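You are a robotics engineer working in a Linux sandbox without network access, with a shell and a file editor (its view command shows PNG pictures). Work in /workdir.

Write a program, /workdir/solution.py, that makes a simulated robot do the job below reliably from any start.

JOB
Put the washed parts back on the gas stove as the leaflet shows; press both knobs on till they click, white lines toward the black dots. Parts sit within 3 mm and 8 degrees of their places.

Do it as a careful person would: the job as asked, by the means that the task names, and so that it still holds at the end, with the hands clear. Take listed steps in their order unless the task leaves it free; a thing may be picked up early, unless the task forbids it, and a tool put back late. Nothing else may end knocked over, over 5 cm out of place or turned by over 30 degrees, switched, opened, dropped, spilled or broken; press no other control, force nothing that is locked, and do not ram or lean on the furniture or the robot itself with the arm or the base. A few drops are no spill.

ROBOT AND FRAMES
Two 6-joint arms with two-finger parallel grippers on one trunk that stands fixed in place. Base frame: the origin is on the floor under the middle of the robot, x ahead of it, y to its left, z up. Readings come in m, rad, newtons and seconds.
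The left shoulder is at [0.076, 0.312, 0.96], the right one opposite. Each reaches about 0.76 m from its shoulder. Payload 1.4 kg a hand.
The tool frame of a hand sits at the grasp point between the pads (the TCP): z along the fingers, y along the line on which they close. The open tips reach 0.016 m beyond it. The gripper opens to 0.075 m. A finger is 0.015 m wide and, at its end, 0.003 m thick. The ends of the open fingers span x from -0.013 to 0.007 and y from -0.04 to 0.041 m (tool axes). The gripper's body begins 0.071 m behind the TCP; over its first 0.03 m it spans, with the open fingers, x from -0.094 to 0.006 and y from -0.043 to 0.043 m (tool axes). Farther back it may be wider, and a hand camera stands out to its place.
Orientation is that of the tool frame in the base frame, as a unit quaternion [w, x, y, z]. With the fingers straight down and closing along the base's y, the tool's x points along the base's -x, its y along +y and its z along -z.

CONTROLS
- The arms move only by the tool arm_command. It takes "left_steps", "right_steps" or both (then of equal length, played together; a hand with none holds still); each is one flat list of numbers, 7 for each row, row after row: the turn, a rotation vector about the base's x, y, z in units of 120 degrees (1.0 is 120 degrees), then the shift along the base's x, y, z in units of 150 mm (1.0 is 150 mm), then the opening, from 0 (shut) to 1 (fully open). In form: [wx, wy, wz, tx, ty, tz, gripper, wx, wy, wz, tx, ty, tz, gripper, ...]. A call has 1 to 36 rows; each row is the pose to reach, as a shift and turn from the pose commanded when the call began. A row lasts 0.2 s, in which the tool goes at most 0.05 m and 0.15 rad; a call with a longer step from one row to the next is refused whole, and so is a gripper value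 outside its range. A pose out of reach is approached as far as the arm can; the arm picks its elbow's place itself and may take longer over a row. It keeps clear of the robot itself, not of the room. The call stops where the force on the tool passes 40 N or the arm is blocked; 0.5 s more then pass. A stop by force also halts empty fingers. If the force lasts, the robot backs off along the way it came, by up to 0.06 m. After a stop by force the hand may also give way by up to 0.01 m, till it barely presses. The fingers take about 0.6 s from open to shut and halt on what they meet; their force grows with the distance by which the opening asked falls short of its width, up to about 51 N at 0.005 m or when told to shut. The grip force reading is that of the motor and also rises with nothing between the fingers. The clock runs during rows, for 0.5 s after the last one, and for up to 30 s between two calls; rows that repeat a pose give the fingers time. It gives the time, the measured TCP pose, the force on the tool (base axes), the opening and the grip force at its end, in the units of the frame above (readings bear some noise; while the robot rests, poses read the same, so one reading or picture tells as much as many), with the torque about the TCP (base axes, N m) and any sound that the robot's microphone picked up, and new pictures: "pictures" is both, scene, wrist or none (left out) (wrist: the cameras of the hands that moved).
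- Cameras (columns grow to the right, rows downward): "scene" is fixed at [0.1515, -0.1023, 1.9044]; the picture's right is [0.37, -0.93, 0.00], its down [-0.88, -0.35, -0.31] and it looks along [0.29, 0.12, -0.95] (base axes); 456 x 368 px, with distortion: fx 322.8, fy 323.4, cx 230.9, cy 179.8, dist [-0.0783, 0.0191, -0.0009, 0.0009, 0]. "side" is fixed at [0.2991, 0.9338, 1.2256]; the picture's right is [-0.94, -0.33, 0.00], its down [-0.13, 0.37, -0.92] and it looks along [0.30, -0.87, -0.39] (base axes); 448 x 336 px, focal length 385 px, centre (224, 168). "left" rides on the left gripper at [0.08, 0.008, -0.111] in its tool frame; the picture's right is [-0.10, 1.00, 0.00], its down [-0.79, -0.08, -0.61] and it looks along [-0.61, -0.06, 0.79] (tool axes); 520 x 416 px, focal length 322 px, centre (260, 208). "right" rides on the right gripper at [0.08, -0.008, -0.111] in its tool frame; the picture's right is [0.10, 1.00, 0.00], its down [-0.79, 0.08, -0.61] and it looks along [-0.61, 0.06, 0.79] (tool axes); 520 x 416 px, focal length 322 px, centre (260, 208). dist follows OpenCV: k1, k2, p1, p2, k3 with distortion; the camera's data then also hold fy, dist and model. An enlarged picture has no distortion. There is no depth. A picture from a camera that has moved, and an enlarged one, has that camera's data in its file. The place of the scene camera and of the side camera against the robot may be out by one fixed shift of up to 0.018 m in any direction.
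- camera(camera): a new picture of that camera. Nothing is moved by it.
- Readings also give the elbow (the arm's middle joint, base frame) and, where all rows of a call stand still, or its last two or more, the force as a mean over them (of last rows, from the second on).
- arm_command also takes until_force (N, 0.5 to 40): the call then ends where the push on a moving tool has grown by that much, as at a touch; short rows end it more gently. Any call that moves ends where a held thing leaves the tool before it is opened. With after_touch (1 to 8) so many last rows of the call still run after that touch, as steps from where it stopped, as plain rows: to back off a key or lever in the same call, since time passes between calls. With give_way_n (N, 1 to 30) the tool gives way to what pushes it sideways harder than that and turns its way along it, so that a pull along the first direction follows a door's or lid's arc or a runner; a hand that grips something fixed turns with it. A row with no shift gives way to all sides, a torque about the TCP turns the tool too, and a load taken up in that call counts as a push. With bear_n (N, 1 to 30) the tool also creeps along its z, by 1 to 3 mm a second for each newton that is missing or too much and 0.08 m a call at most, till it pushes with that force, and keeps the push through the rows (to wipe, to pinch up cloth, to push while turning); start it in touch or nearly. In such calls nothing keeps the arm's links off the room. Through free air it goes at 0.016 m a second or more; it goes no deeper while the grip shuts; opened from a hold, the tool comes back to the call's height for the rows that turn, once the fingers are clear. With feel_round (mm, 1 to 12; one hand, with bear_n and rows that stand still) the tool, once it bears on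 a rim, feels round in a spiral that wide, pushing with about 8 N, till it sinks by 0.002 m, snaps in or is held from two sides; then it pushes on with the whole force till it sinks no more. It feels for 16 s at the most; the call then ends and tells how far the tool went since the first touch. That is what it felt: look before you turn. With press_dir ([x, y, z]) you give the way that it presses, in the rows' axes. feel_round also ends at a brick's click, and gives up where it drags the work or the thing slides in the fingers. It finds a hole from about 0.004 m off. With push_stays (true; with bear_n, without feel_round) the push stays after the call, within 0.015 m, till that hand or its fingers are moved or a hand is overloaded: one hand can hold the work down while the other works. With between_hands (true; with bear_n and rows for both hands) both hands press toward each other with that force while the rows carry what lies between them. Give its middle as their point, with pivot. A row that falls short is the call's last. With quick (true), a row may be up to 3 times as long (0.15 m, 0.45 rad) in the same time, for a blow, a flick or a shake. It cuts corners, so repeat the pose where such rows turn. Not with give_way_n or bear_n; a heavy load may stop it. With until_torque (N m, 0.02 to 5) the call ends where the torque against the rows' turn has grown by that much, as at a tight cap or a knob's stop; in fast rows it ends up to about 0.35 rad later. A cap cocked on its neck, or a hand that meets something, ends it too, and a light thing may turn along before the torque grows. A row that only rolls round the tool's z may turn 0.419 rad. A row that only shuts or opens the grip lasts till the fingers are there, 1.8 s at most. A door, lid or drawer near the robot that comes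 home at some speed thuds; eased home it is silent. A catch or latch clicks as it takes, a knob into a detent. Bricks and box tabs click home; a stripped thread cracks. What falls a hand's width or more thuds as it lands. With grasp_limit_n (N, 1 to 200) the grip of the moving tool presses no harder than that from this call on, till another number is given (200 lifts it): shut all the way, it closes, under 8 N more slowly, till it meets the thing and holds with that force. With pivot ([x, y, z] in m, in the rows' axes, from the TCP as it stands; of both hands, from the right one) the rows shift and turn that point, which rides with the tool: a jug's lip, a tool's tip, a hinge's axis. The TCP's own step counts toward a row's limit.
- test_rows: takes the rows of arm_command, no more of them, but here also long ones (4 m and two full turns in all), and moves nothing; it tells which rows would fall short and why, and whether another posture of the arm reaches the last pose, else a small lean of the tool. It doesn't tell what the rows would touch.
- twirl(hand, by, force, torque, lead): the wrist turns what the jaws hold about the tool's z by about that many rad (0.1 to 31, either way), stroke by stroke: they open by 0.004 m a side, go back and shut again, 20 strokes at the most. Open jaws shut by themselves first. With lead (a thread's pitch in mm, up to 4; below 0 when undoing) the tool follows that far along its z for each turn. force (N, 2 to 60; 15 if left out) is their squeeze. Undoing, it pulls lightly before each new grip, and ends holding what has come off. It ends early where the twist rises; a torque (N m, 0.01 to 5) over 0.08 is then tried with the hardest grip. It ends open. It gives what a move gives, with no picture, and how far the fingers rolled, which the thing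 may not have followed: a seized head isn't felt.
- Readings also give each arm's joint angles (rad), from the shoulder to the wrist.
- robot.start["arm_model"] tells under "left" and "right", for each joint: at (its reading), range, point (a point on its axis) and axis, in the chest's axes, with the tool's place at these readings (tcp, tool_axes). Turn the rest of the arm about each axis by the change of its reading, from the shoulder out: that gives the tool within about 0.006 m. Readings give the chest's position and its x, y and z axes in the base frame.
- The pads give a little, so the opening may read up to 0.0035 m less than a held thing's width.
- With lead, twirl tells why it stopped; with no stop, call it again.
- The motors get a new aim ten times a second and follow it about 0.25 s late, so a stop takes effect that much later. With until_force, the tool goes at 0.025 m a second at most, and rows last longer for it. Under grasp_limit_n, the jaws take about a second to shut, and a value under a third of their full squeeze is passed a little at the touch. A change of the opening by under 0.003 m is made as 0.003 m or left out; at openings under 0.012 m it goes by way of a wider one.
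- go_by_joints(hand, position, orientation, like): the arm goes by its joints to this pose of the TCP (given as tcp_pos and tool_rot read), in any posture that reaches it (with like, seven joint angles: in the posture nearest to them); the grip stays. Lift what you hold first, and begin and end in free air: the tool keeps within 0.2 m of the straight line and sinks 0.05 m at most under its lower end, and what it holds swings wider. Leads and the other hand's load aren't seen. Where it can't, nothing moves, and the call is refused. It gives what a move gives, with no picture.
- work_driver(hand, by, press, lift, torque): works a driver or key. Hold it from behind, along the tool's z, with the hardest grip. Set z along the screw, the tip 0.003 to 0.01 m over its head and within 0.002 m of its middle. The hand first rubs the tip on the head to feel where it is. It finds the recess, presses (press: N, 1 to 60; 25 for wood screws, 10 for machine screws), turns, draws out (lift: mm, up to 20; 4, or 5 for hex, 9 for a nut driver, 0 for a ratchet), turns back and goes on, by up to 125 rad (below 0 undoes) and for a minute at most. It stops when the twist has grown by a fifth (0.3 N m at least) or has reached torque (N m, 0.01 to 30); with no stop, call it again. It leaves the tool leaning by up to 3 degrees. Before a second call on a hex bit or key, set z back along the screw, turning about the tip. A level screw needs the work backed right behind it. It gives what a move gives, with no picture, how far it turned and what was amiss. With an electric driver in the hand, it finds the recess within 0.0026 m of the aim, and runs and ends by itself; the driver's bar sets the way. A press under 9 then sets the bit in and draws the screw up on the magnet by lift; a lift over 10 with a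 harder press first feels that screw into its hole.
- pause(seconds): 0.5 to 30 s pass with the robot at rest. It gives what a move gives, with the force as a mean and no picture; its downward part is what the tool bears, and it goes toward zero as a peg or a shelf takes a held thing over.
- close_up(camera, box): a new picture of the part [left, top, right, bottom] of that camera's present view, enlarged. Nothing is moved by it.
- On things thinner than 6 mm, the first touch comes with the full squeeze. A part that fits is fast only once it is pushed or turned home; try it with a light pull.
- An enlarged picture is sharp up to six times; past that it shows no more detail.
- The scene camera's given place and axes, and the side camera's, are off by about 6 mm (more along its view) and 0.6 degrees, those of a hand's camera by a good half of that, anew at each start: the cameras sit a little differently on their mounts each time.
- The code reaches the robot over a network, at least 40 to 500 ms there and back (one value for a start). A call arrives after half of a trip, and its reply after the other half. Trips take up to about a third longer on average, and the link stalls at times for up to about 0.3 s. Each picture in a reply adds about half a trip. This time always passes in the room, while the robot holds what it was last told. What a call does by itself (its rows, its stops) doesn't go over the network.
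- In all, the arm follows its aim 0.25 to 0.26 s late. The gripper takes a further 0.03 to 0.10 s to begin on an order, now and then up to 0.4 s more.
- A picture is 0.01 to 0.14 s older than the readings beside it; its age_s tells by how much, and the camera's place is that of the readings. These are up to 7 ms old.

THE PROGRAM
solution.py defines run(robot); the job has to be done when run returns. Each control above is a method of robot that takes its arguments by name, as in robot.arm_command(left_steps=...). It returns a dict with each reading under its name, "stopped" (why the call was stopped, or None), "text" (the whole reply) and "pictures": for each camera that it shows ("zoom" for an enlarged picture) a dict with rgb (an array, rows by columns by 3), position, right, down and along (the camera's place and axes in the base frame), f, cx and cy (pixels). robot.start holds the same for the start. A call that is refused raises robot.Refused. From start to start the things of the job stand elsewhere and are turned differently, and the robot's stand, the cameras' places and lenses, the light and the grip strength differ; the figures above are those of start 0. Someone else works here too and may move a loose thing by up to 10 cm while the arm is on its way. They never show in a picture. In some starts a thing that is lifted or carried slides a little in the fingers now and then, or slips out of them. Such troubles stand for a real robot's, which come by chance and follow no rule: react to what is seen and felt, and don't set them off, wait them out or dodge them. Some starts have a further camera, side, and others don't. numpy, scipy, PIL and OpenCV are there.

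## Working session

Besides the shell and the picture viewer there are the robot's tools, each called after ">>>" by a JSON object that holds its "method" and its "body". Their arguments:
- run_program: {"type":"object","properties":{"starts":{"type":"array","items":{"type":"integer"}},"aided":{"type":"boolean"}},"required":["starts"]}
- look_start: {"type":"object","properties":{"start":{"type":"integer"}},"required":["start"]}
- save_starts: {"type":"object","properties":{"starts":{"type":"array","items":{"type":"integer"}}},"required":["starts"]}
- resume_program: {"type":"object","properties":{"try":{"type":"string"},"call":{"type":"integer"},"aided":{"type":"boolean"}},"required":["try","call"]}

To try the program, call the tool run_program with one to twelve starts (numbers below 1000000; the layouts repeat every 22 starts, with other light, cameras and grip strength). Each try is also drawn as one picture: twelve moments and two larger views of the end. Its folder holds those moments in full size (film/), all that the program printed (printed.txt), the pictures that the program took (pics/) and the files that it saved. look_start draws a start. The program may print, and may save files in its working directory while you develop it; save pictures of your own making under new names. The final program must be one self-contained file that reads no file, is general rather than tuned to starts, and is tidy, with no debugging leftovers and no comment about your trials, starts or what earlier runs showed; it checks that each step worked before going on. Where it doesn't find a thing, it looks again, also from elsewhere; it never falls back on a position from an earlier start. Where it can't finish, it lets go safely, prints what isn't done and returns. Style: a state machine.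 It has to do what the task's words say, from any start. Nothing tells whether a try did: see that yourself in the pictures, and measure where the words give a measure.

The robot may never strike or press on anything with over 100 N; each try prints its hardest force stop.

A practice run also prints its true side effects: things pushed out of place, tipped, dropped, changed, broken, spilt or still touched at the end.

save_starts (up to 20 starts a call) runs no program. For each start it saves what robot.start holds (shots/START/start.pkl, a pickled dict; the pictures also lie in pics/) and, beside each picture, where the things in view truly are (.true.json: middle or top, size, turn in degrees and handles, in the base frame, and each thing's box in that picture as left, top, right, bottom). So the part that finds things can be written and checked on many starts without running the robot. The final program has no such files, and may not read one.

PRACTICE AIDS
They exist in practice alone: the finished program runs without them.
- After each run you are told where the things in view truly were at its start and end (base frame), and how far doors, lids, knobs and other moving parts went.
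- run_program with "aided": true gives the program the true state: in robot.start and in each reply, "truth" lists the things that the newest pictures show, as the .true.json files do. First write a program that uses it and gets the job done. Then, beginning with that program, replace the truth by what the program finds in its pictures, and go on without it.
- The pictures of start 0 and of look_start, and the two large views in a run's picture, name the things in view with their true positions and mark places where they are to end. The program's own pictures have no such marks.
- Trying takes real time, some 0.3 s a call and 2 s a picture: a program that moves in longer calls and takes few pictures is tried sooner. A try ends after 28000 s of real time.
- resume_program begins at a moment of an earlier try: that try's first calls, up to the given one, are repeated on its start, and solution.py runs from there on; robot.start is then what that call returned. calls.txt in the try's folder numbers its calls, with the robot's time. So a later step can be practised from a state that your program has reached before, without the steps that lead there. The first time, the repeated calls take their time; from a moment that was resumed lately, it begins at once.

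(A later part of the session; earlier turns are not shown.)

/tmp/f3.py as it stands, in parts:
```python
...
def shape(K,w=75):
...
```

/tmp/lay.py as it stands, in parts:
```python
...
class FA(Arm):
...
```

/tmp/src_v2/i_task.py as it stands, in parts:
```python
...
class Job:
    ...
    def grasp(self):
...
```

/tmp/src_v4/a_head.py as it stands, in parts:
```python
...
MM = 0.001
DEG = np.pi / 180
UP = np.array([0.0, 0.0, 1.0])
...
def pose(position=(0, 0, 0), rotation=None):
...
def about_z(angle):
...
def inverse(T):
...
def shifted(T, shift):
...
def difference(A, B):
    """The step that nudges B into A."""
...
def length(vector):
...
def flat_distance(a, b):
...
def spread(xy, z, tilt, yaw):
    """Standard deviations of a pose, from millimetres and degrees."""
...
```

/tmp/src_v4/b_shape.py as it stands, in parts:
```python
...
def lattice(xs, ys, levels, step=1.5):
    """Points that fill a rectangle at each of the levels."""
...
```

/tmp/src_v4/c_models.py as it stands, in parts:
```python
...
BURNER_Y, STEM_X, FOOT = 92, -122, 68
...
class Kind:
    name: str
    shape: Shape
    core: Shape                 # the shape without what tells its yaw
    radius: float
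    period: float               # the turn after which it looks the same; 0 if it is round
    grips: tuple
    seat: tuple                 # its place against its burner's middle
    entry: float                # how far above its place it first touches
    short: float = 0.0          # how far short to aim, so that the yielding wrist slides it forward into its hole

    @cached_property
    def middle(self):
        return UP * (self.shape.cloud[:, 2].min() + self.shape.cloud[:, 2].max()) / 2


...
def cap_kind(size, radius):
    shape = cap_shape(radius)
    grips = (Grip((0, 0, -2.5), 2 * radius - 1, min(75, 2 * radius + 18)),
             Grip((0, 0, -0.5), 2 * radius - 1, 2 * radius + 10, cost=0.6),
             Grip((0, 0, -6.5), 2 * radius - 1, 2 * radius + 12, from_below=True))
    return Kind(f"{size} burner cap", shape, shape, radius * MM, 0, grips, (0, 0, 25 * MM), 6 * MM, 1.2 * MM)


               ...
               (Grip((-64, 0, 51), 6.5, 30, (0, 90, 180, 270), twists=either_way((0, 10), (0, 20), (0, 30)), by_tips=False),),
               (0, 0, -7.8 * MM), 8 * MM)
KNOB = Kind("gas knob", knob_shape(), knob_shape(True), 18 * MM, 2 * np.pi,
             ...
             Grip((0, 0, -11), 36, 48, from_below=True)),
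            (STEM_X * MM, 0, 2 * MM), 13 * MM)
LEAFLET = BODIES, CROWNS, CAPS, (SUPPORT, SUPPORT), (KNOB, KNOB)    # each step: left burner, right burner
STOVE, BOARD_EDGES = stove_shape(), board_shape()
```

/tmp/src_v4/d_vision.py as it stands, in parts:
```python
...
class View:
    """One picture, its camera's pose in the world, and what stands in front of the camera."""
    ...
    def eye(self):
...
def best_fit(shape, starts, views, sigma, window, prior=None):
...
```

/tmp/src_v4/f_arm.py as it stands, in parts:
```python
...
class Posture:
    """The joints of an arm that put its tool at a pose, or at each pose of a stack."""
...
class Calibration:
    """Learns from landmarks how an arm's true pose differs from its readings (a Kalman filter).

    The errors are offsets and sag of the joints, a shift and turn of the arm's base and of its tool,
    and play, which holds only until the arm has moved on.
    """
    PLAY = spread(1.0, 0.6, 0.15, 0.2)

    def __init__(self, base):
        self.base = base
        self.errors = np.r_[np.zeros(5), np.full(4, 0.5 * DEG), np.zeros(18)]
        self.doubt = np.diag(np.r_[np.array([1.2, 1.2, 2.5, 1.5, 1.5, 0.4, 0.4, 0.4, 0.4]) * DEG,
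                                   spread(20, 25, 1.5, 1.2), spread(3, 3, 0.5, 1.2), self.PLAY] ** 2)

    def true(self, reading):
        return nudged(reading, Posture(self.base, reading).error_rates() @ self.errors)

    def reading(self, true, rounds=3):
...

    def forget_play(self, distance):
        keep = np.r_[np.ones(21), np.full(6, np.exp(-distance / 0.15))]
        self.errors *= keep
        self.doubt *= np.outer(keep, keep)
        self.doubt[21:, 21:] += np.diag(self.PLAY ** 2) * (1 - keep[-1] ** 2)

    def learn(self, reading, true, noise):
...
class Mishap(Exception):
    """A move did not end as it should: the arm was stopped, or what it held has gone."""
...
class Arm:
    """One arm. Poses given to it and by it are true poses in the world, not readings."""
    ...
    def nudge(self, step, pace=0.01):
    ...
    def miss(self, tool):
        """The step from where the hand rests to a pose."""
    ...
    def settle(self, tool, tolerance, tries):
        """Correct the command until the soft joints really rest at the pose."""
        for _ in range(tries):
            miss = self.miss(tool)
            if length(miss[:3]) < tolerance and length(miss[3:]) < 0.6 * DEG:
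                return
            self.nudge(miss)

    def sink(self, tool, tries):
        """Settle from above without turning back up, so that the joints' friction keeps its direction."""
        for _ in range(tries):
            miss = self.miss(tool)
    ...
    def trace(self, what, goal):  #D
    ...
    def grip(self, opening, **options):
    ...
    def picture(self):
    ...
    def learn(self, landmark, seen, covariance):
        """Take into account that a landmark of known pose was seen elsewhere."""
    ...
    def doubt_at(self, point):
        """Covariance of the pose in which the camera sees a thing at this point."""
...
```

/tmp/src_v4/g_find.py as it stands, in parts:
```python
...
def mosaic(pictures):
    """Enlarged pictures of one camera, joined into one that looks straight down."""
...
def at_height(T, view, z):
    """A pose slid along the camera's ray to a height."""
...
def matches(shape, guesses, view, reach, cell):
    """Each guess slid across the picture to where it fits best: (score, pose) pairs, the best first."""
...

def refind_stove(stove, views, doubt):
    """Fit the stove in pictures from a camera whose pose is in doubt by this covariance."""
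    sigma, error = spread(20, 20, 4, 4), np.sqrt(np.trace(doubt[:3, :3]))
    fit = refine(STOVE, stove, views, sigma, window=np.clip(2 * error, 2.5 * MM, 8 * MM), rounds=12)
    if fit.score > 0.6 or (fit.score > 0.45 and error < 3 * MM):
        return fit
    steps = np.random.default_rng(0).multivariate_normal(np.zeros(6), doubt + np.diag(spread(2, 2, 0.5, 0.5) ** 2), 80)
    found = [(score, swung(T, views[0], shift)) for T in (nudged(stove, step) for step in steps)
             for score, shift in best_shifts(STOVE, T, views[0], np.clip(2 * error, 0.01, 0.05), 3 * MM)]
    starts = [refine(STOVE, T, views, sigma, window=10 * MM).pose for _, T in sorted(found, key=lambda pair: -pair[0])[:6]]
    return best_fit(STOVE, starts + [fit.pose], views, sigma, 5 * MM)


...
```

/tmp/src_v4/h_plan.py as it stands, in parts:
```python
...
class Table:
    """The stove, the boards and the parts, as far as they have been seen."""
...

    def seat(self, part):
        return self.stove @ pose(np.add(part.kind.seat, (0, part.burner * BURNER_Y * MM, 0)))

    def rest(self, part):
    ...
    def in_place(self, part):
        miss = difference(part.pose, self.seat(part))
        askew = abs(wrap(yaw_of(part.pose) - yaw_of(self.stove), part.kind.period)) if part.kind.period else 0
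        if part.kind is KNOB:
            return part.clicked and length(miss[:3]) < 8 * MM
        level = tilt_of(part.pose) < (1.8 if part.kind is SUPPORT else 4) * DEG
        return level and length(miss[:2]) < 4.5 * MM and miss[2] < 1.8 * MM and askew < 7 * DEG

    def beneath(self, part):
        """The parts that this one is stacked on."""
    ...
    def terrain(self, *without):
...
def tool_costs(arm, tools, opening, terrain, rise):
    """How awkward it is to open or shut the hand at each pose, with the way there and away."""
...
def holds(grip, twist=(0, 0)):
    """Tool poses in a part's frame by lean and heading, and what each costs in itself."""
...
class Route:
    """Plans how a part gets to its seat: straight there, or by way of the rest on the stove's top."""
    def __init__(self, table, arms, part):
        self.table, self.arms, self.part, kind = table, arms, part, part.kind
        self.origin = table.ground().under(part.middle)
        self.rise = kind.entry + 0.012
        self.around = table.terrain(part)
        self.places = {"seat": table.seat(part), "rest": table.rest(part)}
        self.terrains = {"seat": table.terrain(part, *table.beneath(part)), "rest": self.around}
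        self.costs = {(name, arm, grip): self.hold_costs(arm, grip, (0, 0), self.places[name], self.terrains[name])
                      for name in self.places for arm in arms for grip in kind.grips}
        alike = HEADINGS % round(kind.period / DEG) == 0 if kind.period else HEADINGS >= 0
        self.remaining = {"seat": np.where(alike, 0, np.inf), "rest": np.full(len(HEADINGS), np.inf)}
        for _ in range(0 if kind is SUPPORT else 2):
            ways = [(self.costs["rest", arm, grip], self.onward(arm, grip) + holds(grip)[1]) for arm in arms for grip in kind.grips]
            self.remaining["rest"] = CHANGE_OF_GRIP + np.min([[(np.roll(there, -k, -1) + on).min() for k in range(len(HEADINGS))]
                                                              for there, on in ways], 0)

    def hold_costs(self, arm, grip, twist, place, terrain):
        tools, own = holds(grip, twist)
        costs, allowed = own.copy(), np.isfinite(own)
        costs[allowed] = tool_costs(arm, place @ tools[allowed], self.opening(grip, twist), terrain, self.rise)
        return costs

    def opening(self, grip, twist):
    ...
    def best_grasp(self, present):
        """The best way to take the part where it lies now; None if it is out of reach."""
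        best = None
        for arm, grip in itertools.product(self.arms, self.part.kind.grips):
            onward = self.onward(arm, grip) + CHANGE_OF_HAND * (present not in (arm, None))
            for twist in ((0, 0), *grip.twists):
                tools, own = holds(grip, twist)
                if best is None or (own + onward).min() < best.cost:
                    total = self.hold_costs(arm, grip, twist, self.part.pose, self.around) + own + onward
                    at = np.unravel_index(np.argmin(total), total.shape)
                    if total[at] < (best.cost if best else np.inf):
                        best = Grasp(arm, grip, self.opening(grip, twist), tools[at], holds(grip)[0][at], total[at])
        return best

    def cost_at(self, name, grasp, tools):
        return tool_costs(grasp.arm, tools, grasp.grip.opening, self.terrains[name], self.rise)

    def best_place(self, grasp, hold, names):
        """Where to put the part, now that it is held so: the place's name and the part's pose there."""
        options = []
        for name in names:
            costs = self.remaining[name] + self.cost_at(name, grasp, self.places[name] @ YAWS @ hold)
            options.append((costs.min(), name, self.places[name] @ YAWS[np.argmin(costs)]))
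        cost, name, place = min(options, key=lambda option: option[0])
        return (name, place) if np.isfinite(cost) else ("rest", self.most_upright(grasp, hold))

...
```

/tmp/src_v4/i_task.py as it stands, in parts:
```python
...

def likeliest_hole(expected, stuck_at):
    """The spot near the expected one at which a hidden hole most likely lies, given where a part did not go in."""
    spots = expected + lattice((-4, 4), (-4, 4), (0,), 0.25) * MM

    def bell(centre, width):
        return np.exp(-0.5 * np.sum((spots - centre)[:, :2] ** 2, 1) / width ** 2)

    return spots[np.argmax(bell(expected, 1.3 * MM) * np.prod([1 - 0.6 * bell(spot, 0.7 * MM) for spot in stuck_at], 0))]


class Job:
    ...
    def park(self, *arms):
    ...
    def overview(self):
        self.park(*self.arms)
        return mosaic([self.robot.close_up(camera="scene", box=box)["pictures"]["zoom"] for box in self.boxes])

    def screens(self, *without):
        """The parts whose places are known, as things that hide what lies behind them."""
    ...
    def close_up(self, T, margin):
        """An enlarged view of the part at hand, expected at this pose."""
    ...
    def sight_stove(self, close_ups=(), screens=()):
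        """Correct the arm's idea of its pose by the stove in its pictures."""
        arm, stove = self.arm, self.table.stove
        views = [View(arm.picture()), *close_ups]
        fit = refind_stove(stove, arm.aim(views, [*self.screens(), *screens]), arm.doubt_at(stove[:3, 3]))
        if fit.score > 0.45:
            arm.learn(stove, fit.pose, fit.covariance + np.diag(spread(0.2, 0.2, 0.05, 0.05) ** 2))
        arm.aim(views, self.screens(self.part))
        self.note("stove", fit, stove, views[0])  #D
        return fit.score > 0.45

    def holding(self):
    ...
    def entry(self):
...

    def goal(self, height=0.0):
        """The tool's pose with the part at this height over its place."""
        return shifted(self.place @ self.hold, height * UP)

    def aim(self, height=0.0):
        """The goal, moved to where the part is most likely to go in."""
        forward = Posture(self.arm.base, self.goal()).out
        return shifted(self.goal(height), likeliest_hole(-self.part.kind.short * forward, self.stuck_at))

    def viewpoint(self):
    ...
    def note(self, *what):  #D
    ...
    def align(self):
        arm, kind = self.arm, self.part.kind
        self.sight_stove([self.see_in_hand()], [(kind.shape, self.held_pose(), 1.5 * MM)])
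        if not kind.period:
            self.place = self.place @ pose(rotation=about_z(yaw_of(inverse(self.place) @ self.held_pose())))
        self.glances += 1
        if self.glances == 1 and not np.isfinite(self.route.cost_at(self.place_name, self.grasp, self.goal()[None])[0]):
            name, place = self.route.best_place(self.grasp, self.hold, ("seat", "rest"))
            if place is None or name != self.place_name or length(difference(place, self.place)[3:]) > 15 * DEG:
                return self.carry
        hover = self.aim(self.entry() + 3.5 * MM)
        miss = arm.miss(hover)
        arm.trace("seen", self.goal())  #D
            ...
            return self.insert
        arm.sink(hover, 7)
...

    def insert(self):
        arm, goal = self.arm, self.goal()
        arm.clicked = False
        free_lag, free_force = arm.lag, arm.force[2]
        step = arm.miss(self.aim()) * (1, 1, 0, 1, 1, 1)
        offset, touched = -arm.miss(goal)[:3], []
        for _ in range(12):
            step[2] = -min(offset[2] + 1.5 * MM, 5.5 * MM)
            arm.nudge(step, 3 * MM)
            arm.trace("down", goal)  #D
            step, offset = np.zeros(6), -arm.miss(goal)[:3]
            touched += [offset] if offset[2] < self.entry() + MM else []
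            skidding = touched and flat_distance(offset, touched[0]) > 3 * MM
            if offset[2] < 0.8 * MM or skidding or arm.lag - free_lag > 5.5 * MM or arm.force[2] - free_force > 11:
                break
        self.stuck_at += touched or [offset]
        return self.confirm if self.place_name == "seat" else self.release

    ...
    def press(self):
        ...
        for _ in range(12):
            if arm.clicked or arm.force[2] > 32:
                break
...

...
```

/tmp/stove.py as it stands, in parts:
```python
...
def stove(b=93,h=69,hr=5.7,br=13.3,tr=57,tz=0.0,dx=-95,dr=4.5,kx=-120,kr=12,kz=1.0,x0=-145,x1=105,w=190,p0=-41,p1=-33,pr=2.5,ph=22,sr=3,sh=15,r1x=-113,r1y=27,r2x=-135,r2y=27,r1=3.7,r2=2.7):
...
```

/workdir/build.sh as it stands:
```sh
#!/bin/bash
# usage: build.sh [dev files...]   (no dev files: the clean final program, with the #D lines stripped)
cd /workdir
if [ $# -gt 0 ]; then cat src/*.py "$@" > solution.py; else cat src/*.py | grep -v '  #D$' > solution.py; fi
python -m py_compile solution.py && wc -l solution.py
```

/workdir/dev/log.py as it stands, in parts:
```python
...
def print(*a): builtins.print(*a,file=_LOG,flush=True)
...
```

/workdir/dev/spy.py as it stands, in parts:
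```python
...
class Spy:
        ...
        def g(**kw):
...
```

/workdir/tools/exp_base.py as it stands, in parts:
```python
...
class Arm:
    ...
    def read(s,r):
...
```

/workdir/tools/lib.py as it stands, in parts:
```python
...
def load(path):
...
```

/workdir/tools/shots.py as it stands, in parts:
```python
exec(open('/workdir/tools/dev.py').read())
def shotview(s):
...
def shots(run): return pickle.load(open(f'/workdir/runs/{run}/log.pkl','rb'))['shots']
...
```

```bash
cd /workdir; python - <<'E'
import re
def sub(f,a,b,n=1):
    s=open(f).read(); assert s.count(a)>=1,(f,a); assert n!=1 or s.count(a)==1,(f,a,s.count(a)); open(f,'w').write(s.replace(a,b))
# --- models
f='src/c_models.py'
sub(f,"""    short: float = 0.0          # how far short to aim, so that the yielding wrist slides it forward into its hole
""","""    lean: float = 45            # the hand's lean, in degrees, beyond which it grows hard to put on
    sweep: float = 0.0          # how far short of its hole it is set down, to be slid forward into it
""")
sub(f,"(0, 0, 25 * MM), 6 * MM, 1.2 * MM)","(0, 0, 25 * MM), 6 * MM, sweep=3.2 * MM)")
sub(f,"(0, 0, -7.8 * MM), 8 * MM)","(0, 0, -7.8 * MM), 8 * MM, lean=70)")
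sub(f,"(STEM_X * MM, 0, 2 * MM), 13 * MM)","(STEM_X * MM, 0, 2 * MM), 13 * MM, lean=33)")
# --- planner
f='src/h_plan.py'
sub(f,"length(miss[:2]) < 4.5 * MM and miss[2] < 1.8 * MM","length(miss[:2]) < 7.5 * MM and miss[2] < 1.8 * MM")
sub(f,"""        self.around = table.terrain(part)
        self.places = {"seat": table.seat(part), "rest": table.rest(part)}
        self.terrains = {"seat": table.terrain(part, *table.beneath(part)), "rest": self.around}
        self.costs = {(name, arm, grip): self.hold_costs(arm, grip, (0, 0), self.places[name], self.terrains[name])
                      for name in self.places for arm in arms for grip in kind.grips}
""","""        self.places = {"seat": table.seat(part), "rest": table.rest(part)}
        self.around, self.around_seat = table.terrain(part), table.terrain(part, *table.beneath(part))
        self.costs = {(name, arm, grip): self.hold_costs(name, place, arm, grip, (0, 0))
                      for name, place in self.places.items() for arm in arms for grip in kind.grips}
""")
sub(f,"""    def hold_costs(self, arm, grip, twist, place, terrain):
        tools, own = holds(grip, twist)
        costs, allowed = own.copy(), np.isfinite(own)
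        costs[allowed] = tool_costs(arm, place @ tools[allowed], self.opening(grip, twist), terrain, self.rise)
        return costs
""","""    def costs_at(self, name, arm, tools, opening):
        if name != "seat":
            return tool_costs(arm, tools, opening, self.around, self.rise)
        too_flat = np.maximum(np.arccos(np.clip(-tools[:, 2, 2], -1, 1)) / DEG - self.part.kind.lean, 0)
        return tool_costs(arm, tools, opening, self.around_seat, self.rise) + (too_flat / 5) ** 2

    def hold_costs(self, name, place, arm, grip, twist):
        tools, own = holds(grip, twist)
        costs, allowed = own.copy(), np.isfinite(own)
        costs[allowed] = self.costs_at(name, arm, place @ tools[allowed], self.opening(grip, twist))
        return costs
""")
sub(f,"self.hold_costs(arm, grip, twist, self.part.pose, self.around)",'self.hold_costs("origin", self.part.pose, arm, grip, twist)')
sub(f,"""    def cost_at(self, name, grasp, tools):
        return tool_costs(grasp.arm, tools, grasp.grip.opening, self.terrains[name], self.rise)
""","""    def release_costs(self, name, grasp, tools):
        return self.costs_at(name, grasp.arm, tools, grasp.grip.opening)
""")
sub(f,"self.cost_at(","self.release_costs(",2)
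sub(f,"""    def seat(self, part):
""","""    def move_stove(self, stove):
        for part in self.parts:
            if part.seated:
                part.pose = stove @ inverse(self.stove) @ part.pose
        self.stove = stove

    def seat(self, part):
""")
# --- arm
f='src/f_arm.py'
sub(f,"""    PLAY = spread(1.0, 0.6, 0.15, 0.2)
""","""    PLAY = spread(1.0, 0.6, 0.15, 0.2)
    FIRST_DOUBT = np.diag(np.r_[np.array([1.2, 1.2, 2.5, 1.5, 1.5, 0.4, 0.4, 0.4, 0.4]) * DEG,
                                spread(20, 25, 1.5, 1.2), spread(3, 3, 0.5, 1.2), PLAY] ** 2)
""")
sub(f,"""        self.doubt = np.diag(np.r_[np.array([1.2, 1.2, 2.5, 1.5, 1.5, 0.4, 0.4, 0.4, 0.4]) * DEG,
                                   spread(20, 25, 1.5, 1.2), spread(3, 3, 0.5, 1.2), self.PLAY] ** 2)
""","""        self.doubt = self.FIRST_DOUBT.copy()
""")
sub(f,"""    def forget_play(self, distance):
""","""    def distrust(self):
        self.doubt += 0.25 * self.FIRST_DOUBT

    def forget_play(self, distance):
""")
sub(f,"""            self.nudge(miss)
            self.trace("sink", tool)  #D
""","""            self.nudge(miss)
            self.trace("sink", tool)  #D
            if length(difference(self.command, self.reading)[:3]) > 13 * MM:
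                raise Mishap(self, "something holds the hand back")
""")
sub('src/i_task.py',"self.route.cost_at(","self.route.release_costs(")
E
python - <<'E'
import glob,re,numpy as np
V=[]
for d in glob.glob('/workdir/runs/01[56]_start*'):
    for l in open(d+'/log.txt'):
        if l.startswith('      sink'):
            v=np.array(re.findall(r'\[(.*?)\]',l)[1].split(),float); V.append((np.linalg.norm(v),d.split('/')[-1]))
a=np.array([v[0] for v in V]); print(len(a),np.percentile(a,[50,90,99,99.9]))
import collections; print(collections.Counter(v[1] for v in V if v[0]>10)); print([ (round(v[0],1),v[1]) for v in V if v[0]>11 and '27' not in v[1]])
E
```

```text
2214 [ 3.00998339  5.24089685  8.11222132 45.43922437]
Counter({'016_start27': 12, '015_start5': 6})
[(np.float64(15.1), '015_start5'), (np.float64(21.6), '015_start5'), (np.float64(28.0), '015_start5'), (np.float64(33.2), '015_start5'), (np.float64(38.4), '015_start5'), (np.float64(43.5), '015_start5')]
```

```bash
cd /workdir; python - <<'E'
def sub(f,a,b,n=1):
    s=open(f).read(); assert s.count(a)>=1,(f,a); assert n!=1 or s.count(a)==1,(f,a,s.count(a)); open(f,'w').write(s.replace(a,b))
f='src/g_find.py'
sub(f,'''def refind_stove(stove, views, doubt):
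''','''def follow_stove(stove, view):
    """Where the stove stands in a later picture from above, should it have been shoved."""
    guesses = [stove @ pose(rotation=about_z(yaw * DEG)) for yaw in range(-12, 13, 2)]
    starts = [at_height(T, view, stove[2, 3]) for _, T in matches(STOVE, guesses, view, 0.12, 3 * MM)[:2]]
    return best_fit(STOVE, [stove] + starts, [view], spread(20, 0.01, 0.01, 3), 5 * MM)


def refind_stove(stove, views, doubt):
''')
E
cat > /tmp/fs.py <<'E'
exec(open('/workdir/tools/shots.py').read().split("if __name__")[0])
def ov(o):
    v=View.__new__(View); v.rgb=cv2.imdecode(o['png'],1).astype(np.float32); v.focal=o['focal']; v.centre=o['centre']; v.camera=v.reported=o['camera']
    v.size=np.array(v.rgb.shape[1::-1]); v._slopes={}; v._fields={}; v.screens=[]; return v
for d in sorted(glob.glob('/workdir/runs/01[56]_start*')):
    L=pickle.load(open(d+'/log.pkl','rb')); snaps=[pickle.loads(s) for s in L['snaps']]; st=snaps[-1]['table']['stove']; out=[]
    for o in L['overviews']:
        v=ov(o); sn=[x for x in snaps if x['n']<o['n']][-1]
        if sn['table']: v.screens=[(p.kind.shape,x['pose'],1.5*MM) for p,x in zip(Table(st,[]).parts,sn['table']['parts']) if x['seated']]
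        t=time.time(); f=follow_stove(st,v); e=difference(f.pose,st)/spread(1,1,1,1); out.append(f'{f.score:.2f}({e[0]:.1f},{e[1]:.1f},{e[5]:.1f})')
    print(d.split('start')[1],*out,'%.2fs'%(time.time()-t))
E
python /tmp/fs.py
```

```text
0 0.69(0.0,0.0,0.0) 0.66(-0.0,-0.1,-0.0) 0.70(-0.1,-0.1,-0.0) 0.45s
13 0.66(-0.0,0.0,0.0) 0.70(-0.1,-0.0,-0.0) 0.43s
15 0.68(0.0,0.0,0.0) 0.66(0.1,0.0,0.0) 0.75(0.0,0.0,0.0) 0.43s
16 0.61(0.0,-0.0,-0.0) 0.69(0.0,0.0,0.0) 0.39s
17 0.66(0.0,0.0,-0.0) 0.70(-0.0,-0.0,-0.0) 0.34s
18 0.61(0.0,0.0,-0.0) 0.73(-0.0,-0.0,0.0) 0.33s
19 0.65(0.0,-0.0,-0.0) 0.65(0.0,-0.0,0.0) 0.70(-0.0,0.0,0.0) 0.34s
2 0.65(0.0,0.0,-0.0) 0.75(-0.0,-0.0,-0.0) 0.33s
3 0.66(0.0,0.0,0.0) 0.63(0.0,0.0,0.0) 0.70(-0.1,-0.0,-0.0) 0.43s
5 0.69(0.0,0.0,0.0) 0.68(1.1,-0.4,0.3) 0.44s
6 0.66(0.0,-0.0,0.0) 0.73(-0.1,-0.1,-0.0) 0.44s
8 0.43(0.0,0.1,0.0) 0.43(-0.0,0.1,0.0) 0.43(-0.0,0.1,0.0) 0.53(0.1,-0.0,-0.0) 0.46s
20 0.53(-0.0,0.0,-0.0) 0.52(-0.0,0.1,0.0) 0.50(-0.0,0.1,0.0) 0.60(-0.1,-0.1,0.0) 0.33s
22 0.48(0.0,0.0,0.0) 0.48(0.0,0.0,0.0) 0.58(-0.1,-0.1,-0.0) 0.33s
23 0.66(0.0,-0.0,0.0) 0.65(-0.2,-0.1,-0.0) 0.33s
26 0.64(0.0,-0.0,-0.0) 0.62(0.1,-0.0,-0.0) 0.62(0.1,-0.0,-0.0) 0.63(-0.1,-0.1,-0.0) 0.38s
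27 0.55(0.0,-0.0,-0.0) 0.59(4.6,-1.0,1.2) 0.58(4.6,-1.0,1.2) 0.34s
29 0.66(0.0,-0.0,-0.0) 0.63(0.0,-0.0,0.0) 0.68(-0.0,-0.0,-0.0) 0.36s
30 0.66(-0.0,-0.0,0.0) 0.72(-0.0,-0.1,-0.0) 0.39s
31 0.67(-0.0,-0.0,-0.0) 0.72(-0.0,-0.1,-0.0) 0.32s
32 0.65(0.0,0.0,0.0) 0.63(0.0,0.0,0.0) 0.70(-0.0,-0.1,-0.0) 0.32s
33 0.55(-0.0,-0.0,-0.0) 0.54(-0.1,-0.1,-0.0) 0.32s
34 0.68(0.0,0.0,0.0) 0.72(0.0,-0.1,-0.0) 0.32s
43 0.66(0.0,-0.0,-0.0) 0.66(-0.1,-0.0,-0.0) 0.32s
```

```bash
cd /workdir; python - <<'E'
def sub(f,a,b,n=1):
    s=open(f).read(); assert s.count(a)>=1,(f,a); assert n!=1 or s.count(a)==1,(f,a,s.count(a)); open(f,'w').write(s.replace(a,b))
f='src/i_task.py'
sub(f,'''def likeliest_hole(expected, stuck_at):
    """The spot near the expected one at which a hidden hole most likely lies, given where a part did not go in."""
    spots = expected + lattice((-4, 4), (-4, 4), (0,), 0.25) * MM

    def bell(centre, width):
        return np.exp(-0.5 * np.sum((spots - centre)[:, :2] ** 2, 1) / width ** 2)

    return spots[np.argmax(bell(expected, 1.3 * MM) * np.prod([1 - 0.6 * bell(spot, 0.7 * MM) for spot in stuck_at], 0))]
''','''def likeliest_hole(stuck_at):
    """The offset at which a hidden hole most likely lies, given those at which a part did not go in."""
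    spots = lattice((-4, 4), (-4, 4), (0,), 0.25) * MM

    def bell(centre, width):
        return np.exp(-0.5 * np.sum((spots - centre)[:, :2] ** 2, 1) / width ** 2)

    return spots[np.argmax(bell(0, 1.3 * MM) * np.prod([1 - 0.6 * bell(spot, 0.7 * MM) for spot in stuck_at], 0))]
''')
sub(f,'''        self.park(*self.arms)
        return mosaic([self.robot.close_up(camera="scene", box=box)["pictures"]["zoom"] for box in self.boxes])
''','''        """A picture of the whole table from above. If the stove has moved, what is known moves with it."""
        self.park(*self.arms)
        view = mosaic([self.robot.close_up(camera="scene", box=box)["pictures"]["zoom"] for box in self.boxes])
        if self.table:
            fit = follow_stove(self.table.stove, view)
            self.note("stove followed", fit, self.table.stove)  #D
            if fit.score > 0.3 and length(difference(fit.pose, self.table.stove) / spread(1.5, 1, 1, 0.4)) > 1:
                self.table.move_stove(fit.pose)
                self.calibrated.clear()
                for arm in self.arms:
                    arm.calibration.distrust()
        return view
''')
sub(f,'''        views = [View(arm.picture()), *close_ups]
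        fit = refind_stove(stove, arm.aim(views, [*self.screens(), *screens]), arm.doubt_at(stove[:3, 3]))
        if fit.score > 0.45:
            arm.learn(stove, fit.pose, fit.covariance + np.diag(spread(0.2, 0.2, 0.05, 0.05) ** 2))
        arm.aim(views, self.screens(self.part))
        self.note("stove", fit, stove, views[0])  #D
        return fit.score > 0.45
''','''        views = arm.aim([View(arm.picture()), *close_ups], [*self.screens(), *screens])
        from_above = views[0].eye[2] - stove[2, 3] > 0.035
        doubt = arm.doubt_at(stove[:3, 3])
        fit = refind_stove(stove, views, doubt)
        if fit.score < 0.45 and from_above:
            fit = refind_stove(stove, views, doubt + np.diag(spread(12, 12, 2.5, 1.5) ** 2))
        noise = fit.covariance + np.diag(spread(0.2, 0.2, 0.05, 0.05) ** 2)
        step = difference(fit.pose, stove)
        surprise = step @ np.linalg.solve(doubt + noise, step)
        believed = fit.score > 0.45 and (surprise < 40 or from_above and fit.merit > (90 if surprise < 150 else 180))
        if believed:
            if surprise > 150:
                arm.calibration.distrust()
            arm.learn(stove, fit.pose, noise)
        arm.aim(views, self.screens(self.part))
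        self.note("stove" + " IGNORED" * (not believed) + " z%.0f" % surprise, fit, stove, views[0])  #D
        return believed and surprise < 150
''')
sub(f,'"""Correct the arm\'s idea of its pose by the stove in its pictures."""','"""Correct the arm\'s idea of its pose by the stove in its pictures; true if it was seen about where expected."""')
sub(f,'''        """The goal, moved to where the part is most likely to go in."""
        forward = Posture(self.arm.base, self.goal()).out
        return shifted(self.goal(height), likeliest_hole(-self.part.kind.short * forward, self.stuck_at))
''','''        """The goal, moved to where the part is best set down to find its way in."""
        return shifted(self.goal(height), likeliest_hole(self.stuck_at) - self.sweep() * self.forward())
''')
sub(f,'''    def goal(self, height=0.0):
''','''    def sweep(self):
        return self.part.kind.sweep * (1 + self.misses % 2 / 2) if self.place_name == "seat" else 0

    def forward(self):
        return Posture(self.arm.base, self.goal()).out

    def goal(self, height=0.0):
''')
sub(f,'''        arm, goal = self.arm, self.goal()
        arm.clicked = False
        free_lag, free_force = arm.lag, arm.force[2]
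        step = arm.miss(self.aim()) * (1, 1, 0, 1, 1, 1)
        offset, touched = -arm.miss(goal)[:3], []
        for _ in range(12):
            step[2] = -min(offset[2] + 1.5 * MM, 5.5 * MM)
            arm.nudge(step, 3 * MM)
            arm.trace("down", goal)  #D
            step, offset = np.zeros(6), -arm.miss(goal)[:3]
            touched += [offset] if offset[2] < self.entry() + MM else []
            skidding = touched and flat_distance(offset, touched[0]) > 3 * MM
            if offset[2] < 0.8 * MM or skidding or arm.lag - free_lag > 5.5 * MM or arm.force[2] - free_force > 11:
                break
        self.stuck_at += touched or [offset]
''','''        """Lower the part until it is in or bears on something; one with a sweep is slid on until it drops in."""
        arm, goal, forward = self.arm, self.goal(), self.forward()
        arm.clicked = False
        free_lag, free_force = arm.lag, arm.force[2]
        step = arm.miss(self.aim())
        offset, touched = -arm.miss(goal)[:3], []
        step[2] = -min(offset[2] + 1.5 * MM, 5.5 * MM)
        for _ in range(16):
            arm.nudge(step, 3 * MM)
            arm.trace("down" if step[2] else "slide", goal)  #D
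            offset = -arm.miss(goal)[:3]
            touched += [offset] if offset[2] < self.entry() + MM else []
            skidding = touched and flat_distance(offset, touched[0]) > 3 * MM + 2 * self.sweep()
            bearing = arm.lag - free_lag > (4.5 if self.sweep() else 5.5) * MM or arm.force[2] - free_force > 11
            sliding = self.sweep() and offset[2] > self.entry() - 2.5 * MM and offset @ forward < self.sweep()
            if offset[2] < 0.8 * MM or skidding or bearing and not sliding:
                break
            step = np.r_[1.5 * MM * forward if bearing else -min(offset[2] + 1.5 * MM, 5.5 * MM) * UP, 0, 0, 0]
        self.stuck_at += touched[::max(1, len(touched) // 2)] or [offset]
''')
sub(f,"arm.clicked or arm.force[2] > 32","arm.clicked or length(arm.force) > 31")
E
grep -n "def calibrate" -A18 src/i_task.py
```

```text
208:    def calibrate(self):
209-        for arm in self.arms[::-1]:
210-            if arm in self.calibrated:
211-                continue
212-            self.use(arm)
213-            sightings = 0
214-            for x, y, z, heading, lean in self.STOVE_VIEWS:
215-                if sightings < 3:
216-                    tool = facing(apply(self.table.stove, (x, y * arm.sign, z)), heading * DEG * arm.sign, lean * DEG)
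217-                    arm.travel(tool, self.terrain(), pictures="wrist")
218-                    sightings += self.sight_stove()
219-            if sightings < 2:
220-                return self.start_afresh
221-            self.calibrated.add(arm)
222-        return self.choose
223-
224-    def start_afresh(self):
225-        self.park(*self.arms)
226-        self.table, self.calibrated = None, set()
```

```bash
cd /workdir; cat /tmp/t8.py | head -60; ./build.sh dev/spy.py dev/log.py
```

```text
exec(open('/tmp/lay.py').read())
for st in map(int,sys.argv[1:]):
    tb=layout(st); row=[]; t0=time.time()
    for p in tb.parts:
        if p.pose is None: row.append(short(p.kind)+' ??'); continue
        txt=short(p.kind)
        for leg in range(3):
            r=Route(tb,arms,p); g=r.best_grasp(None)
            if g is None: txt+=' NONE'; break
            pl=r.best_place(g,g.shut,('seat','rest')); tw=length(difference(g.tool,g.shut)[3:])/DEG
            txt+=f" {g.arm.name[0].upper()}g{p.kind.grips.index(g.grip)} l{np.arccos(-g.shut[2,2])/DEG:.0f}"+(f" tw{tw:.0f}" if tw>1 else '')+(f" c{g.cost:.1f}" if leg==0 else '')
            p.pose=pl[1]
            if pl[0]=='seat': break
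        p.seated=True; p.pose=tb.seat(p); row.append(txt)
    print(st,round(tb.stove[1,3],2),' | '.join(row),round(time.time()-t0))
2131 solution.py
```

```bash
cd /workdir; (python /tmp/t8.py 0 1 2 3 4 5 6 7 8 9 10 > /tmp/p1.txt 2>&1 &  python /tmp/t8.py 11 12 13 14 15 16 17 18 19 20 21 > /tmp/p2.txt 2>&1; wait); cat /tmp/p1.txt /tmp/p2.txt | sed 's/ | /|/g'
```

```text
Traceback (most recent call last):
  File "/tmp/t8.py", line 3, in <module>
    tb=layout(st); row=[]; t0=time.time()
  File "<string>", line 12, in layout
FileNotFoundError: [Errno 2] No such file or directory: 'runs/011_start0/log.pkl'
11 -0.1 lbod Lg0 l45 c1.1|sbod Rg0 l40 c0.5|lcro Rg0 l45 c1.3|scro Rg1 l50 c2.8|lcap Rg0 l45 c1.2|scap Rg1 l30 c2.6|psup Lg0 l55 c1.1|psup Rg0 l30 c0.2|gkno Lg1 l35 c0.8|gkno Rg0 l5 tw15 c2.6 3
12 -0.1 lbod Lg0 l40 c3.7 Rg0 l45|sbod Rg0 l40 c0.5|lcro Rg0 l45 c1.2|scro Rg1 l35 c0.9|lcap Rg0 l45 c1.2|scap Rg0 l35 c0.3|psup Lg0 l40 c0.5|psup Rg0 l45 c0.7|gkno Lg0 l30 c0.8|gkno Rg0 l25 c0.2 3
13 0.0 lbod Lg0 l30 c3.2 Lg0 l40|sbod Rg0 l45 c0.9|lcro Lg0 l40 c0.9|scro Lg1 l25 c4.2 Rg1 l40|lcap Lg0 l40 c0.8|scap Rg0 l40 c0.8|psup Lg0 l65 c2.2|psup Rg0 l60 c1.6|gkno Lg0 l20 c0.0|gkno Rg0 l15 tw15 c1.8 3
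14 -0.05 lbod Lg0 l35 c3.5 Lg0 l45|sbod Rg0 l40 c0.5|lcro Rg0 l45 c1.9|scro Lg1 l35 c4.3 Rg1 l35|lcap Lg0 l45 c1.0|scap Rg0 l35 c1.3|psup Lg0 l35 c0.3|psup Rg0 l55 c1.0|gkno Lg1 l30 c0.5|gkno Rg1 l15 c0.3 4
Traceback (most recent call last):
  File "/tmp/t8.py", line 3, in <module>
    tb=layout(st); row=[]; t0=time.time()
  File "<string>", line 12, in layout
FileNotFoundError: [Errno 2] No such file or directory: 'runs/011_start15/log.pkl'
```

```bash
cd /workdir; cat > tools/replan.py <<'E'
"""usage: replan.py RUNDIR...: plan each part again from the pose at which it was first seen from close by"""
exec(open('/workdir/tools/dev.py').read())
def short(k): w=k.name.split(); return w[0][0]+w[-1][:3]
for d in sys.argv[1:]:
    snaps=[pickle.loads(s) for s in pickle.load(open(d+'/log.pkl','rb'))['snaps']]; row=[]; done=set()
    for sn in snaps:
        if sn['state']!='plan' or sn['part'] in done: continue
        done.add(sn['part']); arms=[]
        for x in sn['arms']:
            a=Arm.__new__(Arm); a.name=x['name']; a.base=x['base']; a.sign=x['sign']; a.calibration=Calibration(a.base); a.calibration.__dict__.update(x['cal']); arms.append(a)
        tb=Table(sn['table']['stove'],sn['table']['boards'])
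        for p,x in zip(tb.parts,sn['table']['parts']): p.__dict__.update(x)
        p=tb.parts[sn['part']]; txt=short(p.kind)
        for leg in range(3):
            r=Route(tb,arms,p); g=r.best_grasp(None)
            if g is None: txt+=' NONE'; break
            pl=r.best_place(g,g.shut,('seat','rest'))
            txt+=f" {g.arm.name[0].upper()}{p.kind.grips.index(g.grip)}:{np.arccos(-g.shut[2,2])/DEG:.0f}"
            p.pose=pl[1]
            if pl[0]=='seat': break
        row.append(txt)
    print(d.split('start')[1],'|'.join(row),flush=True)
E
(python tools/replan.py runs/015_start* > /tmp/p1.txt 2>&1 & python tools/replan.py runs/016_start* > /tmp/p2.txt 2>&1; wait); cat /tmp/p1.txt /tmp/p2.txt
```

```text
0 
13 
15 
16 
17 
18 
19 
2 
3 
5 
6 
8 
20 lbod L0:45|sbod R0:35|lcro R1:45|scro L1:40 R1:35|lcap R0:45|scap R0:35|psup L0:45|psup R0:55|gkno L0:30|gkno R0:10
22 lbod L0:45|sbod R0:45|lcro R0:50|scro R1:40|lcap L0:45|scap R0:40|psup L0:60|psup R0:55|gkno L2:30|gkno R1:25
23 lbod L0:35|sbod R0:40|lcro L0:45|scro L1:50|lcap L0:35|scap R0:40|psup L0:35|psup R0:30|gkno L0:15|gkno R1:25
26 lbod L0:45|sbod R0:35|lcro R1:45|scro L1:40 R1:35|lcap R1:45|scap R0:35|psup L0:60|psup R0:40|gkno L1:35|gkno R1:15
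27 lbod L0:45|sbod R0:35|lcro R1:45|scro R1:50|lcap R0:45|scap R0:35|psup L0:45|psup R0:55|gkno L0:30|gkno R0:70 R0:20
29 lbod L0:35 L0:45|sbod R0:40|lcro R1:45|scro L1:35 R1:35|lcap L0:45|scap R0:35|psup L0:45|psup R0:40|gkno L1:0|gkno R0:15
30 lbod L0:45|sbod R0:40|lcro R0:45|scro L1:30 R1:35|lcap L0:45|scap R0:35|psup L0:45|psup R0:55|gkno L0:20|gkno R0:20
31 lbod L0:45|sbod R0:40|lcro R0:45|scro L1:40 R1:35|lcap L1:45|scap R0:35|psup L0:40|psup R0:60|gkno L0:25|gkno R1:15
32 lbod L0:45|sbod R0:35|lcro R0:45|scro R1:35|lcap L0:45|scap R0:35|psup L0:55|psup R0:40|gkno L0:30|gkno R1:15
33 lbod L0:45|sbod R0:40|lcro R0:45|scro R1:50|lcap L1:0 L0:45|scap R1:30|psup L0:50|psup R0:30|gkno L0:30|gkno R1:20
34 lbod L0:40 R0:45|sbod R0:35|lcro R1:45|scro R1:30|lcap R0:45|scap R0:30|psup L0:45|psup R0:45|gkno L0:30|gkno R0:15
43 lbod L0:50|sbod R0:35|lcro R1:45|scro L1:50 R1:35|lcap R0:45|scap R0:45|psup L0:55|psup R0:50|gkno L0:35|gkno R1:15
```

```bash
cd /workdir; cp -r src /tmp/src_v5
```

```text
(no output)
```

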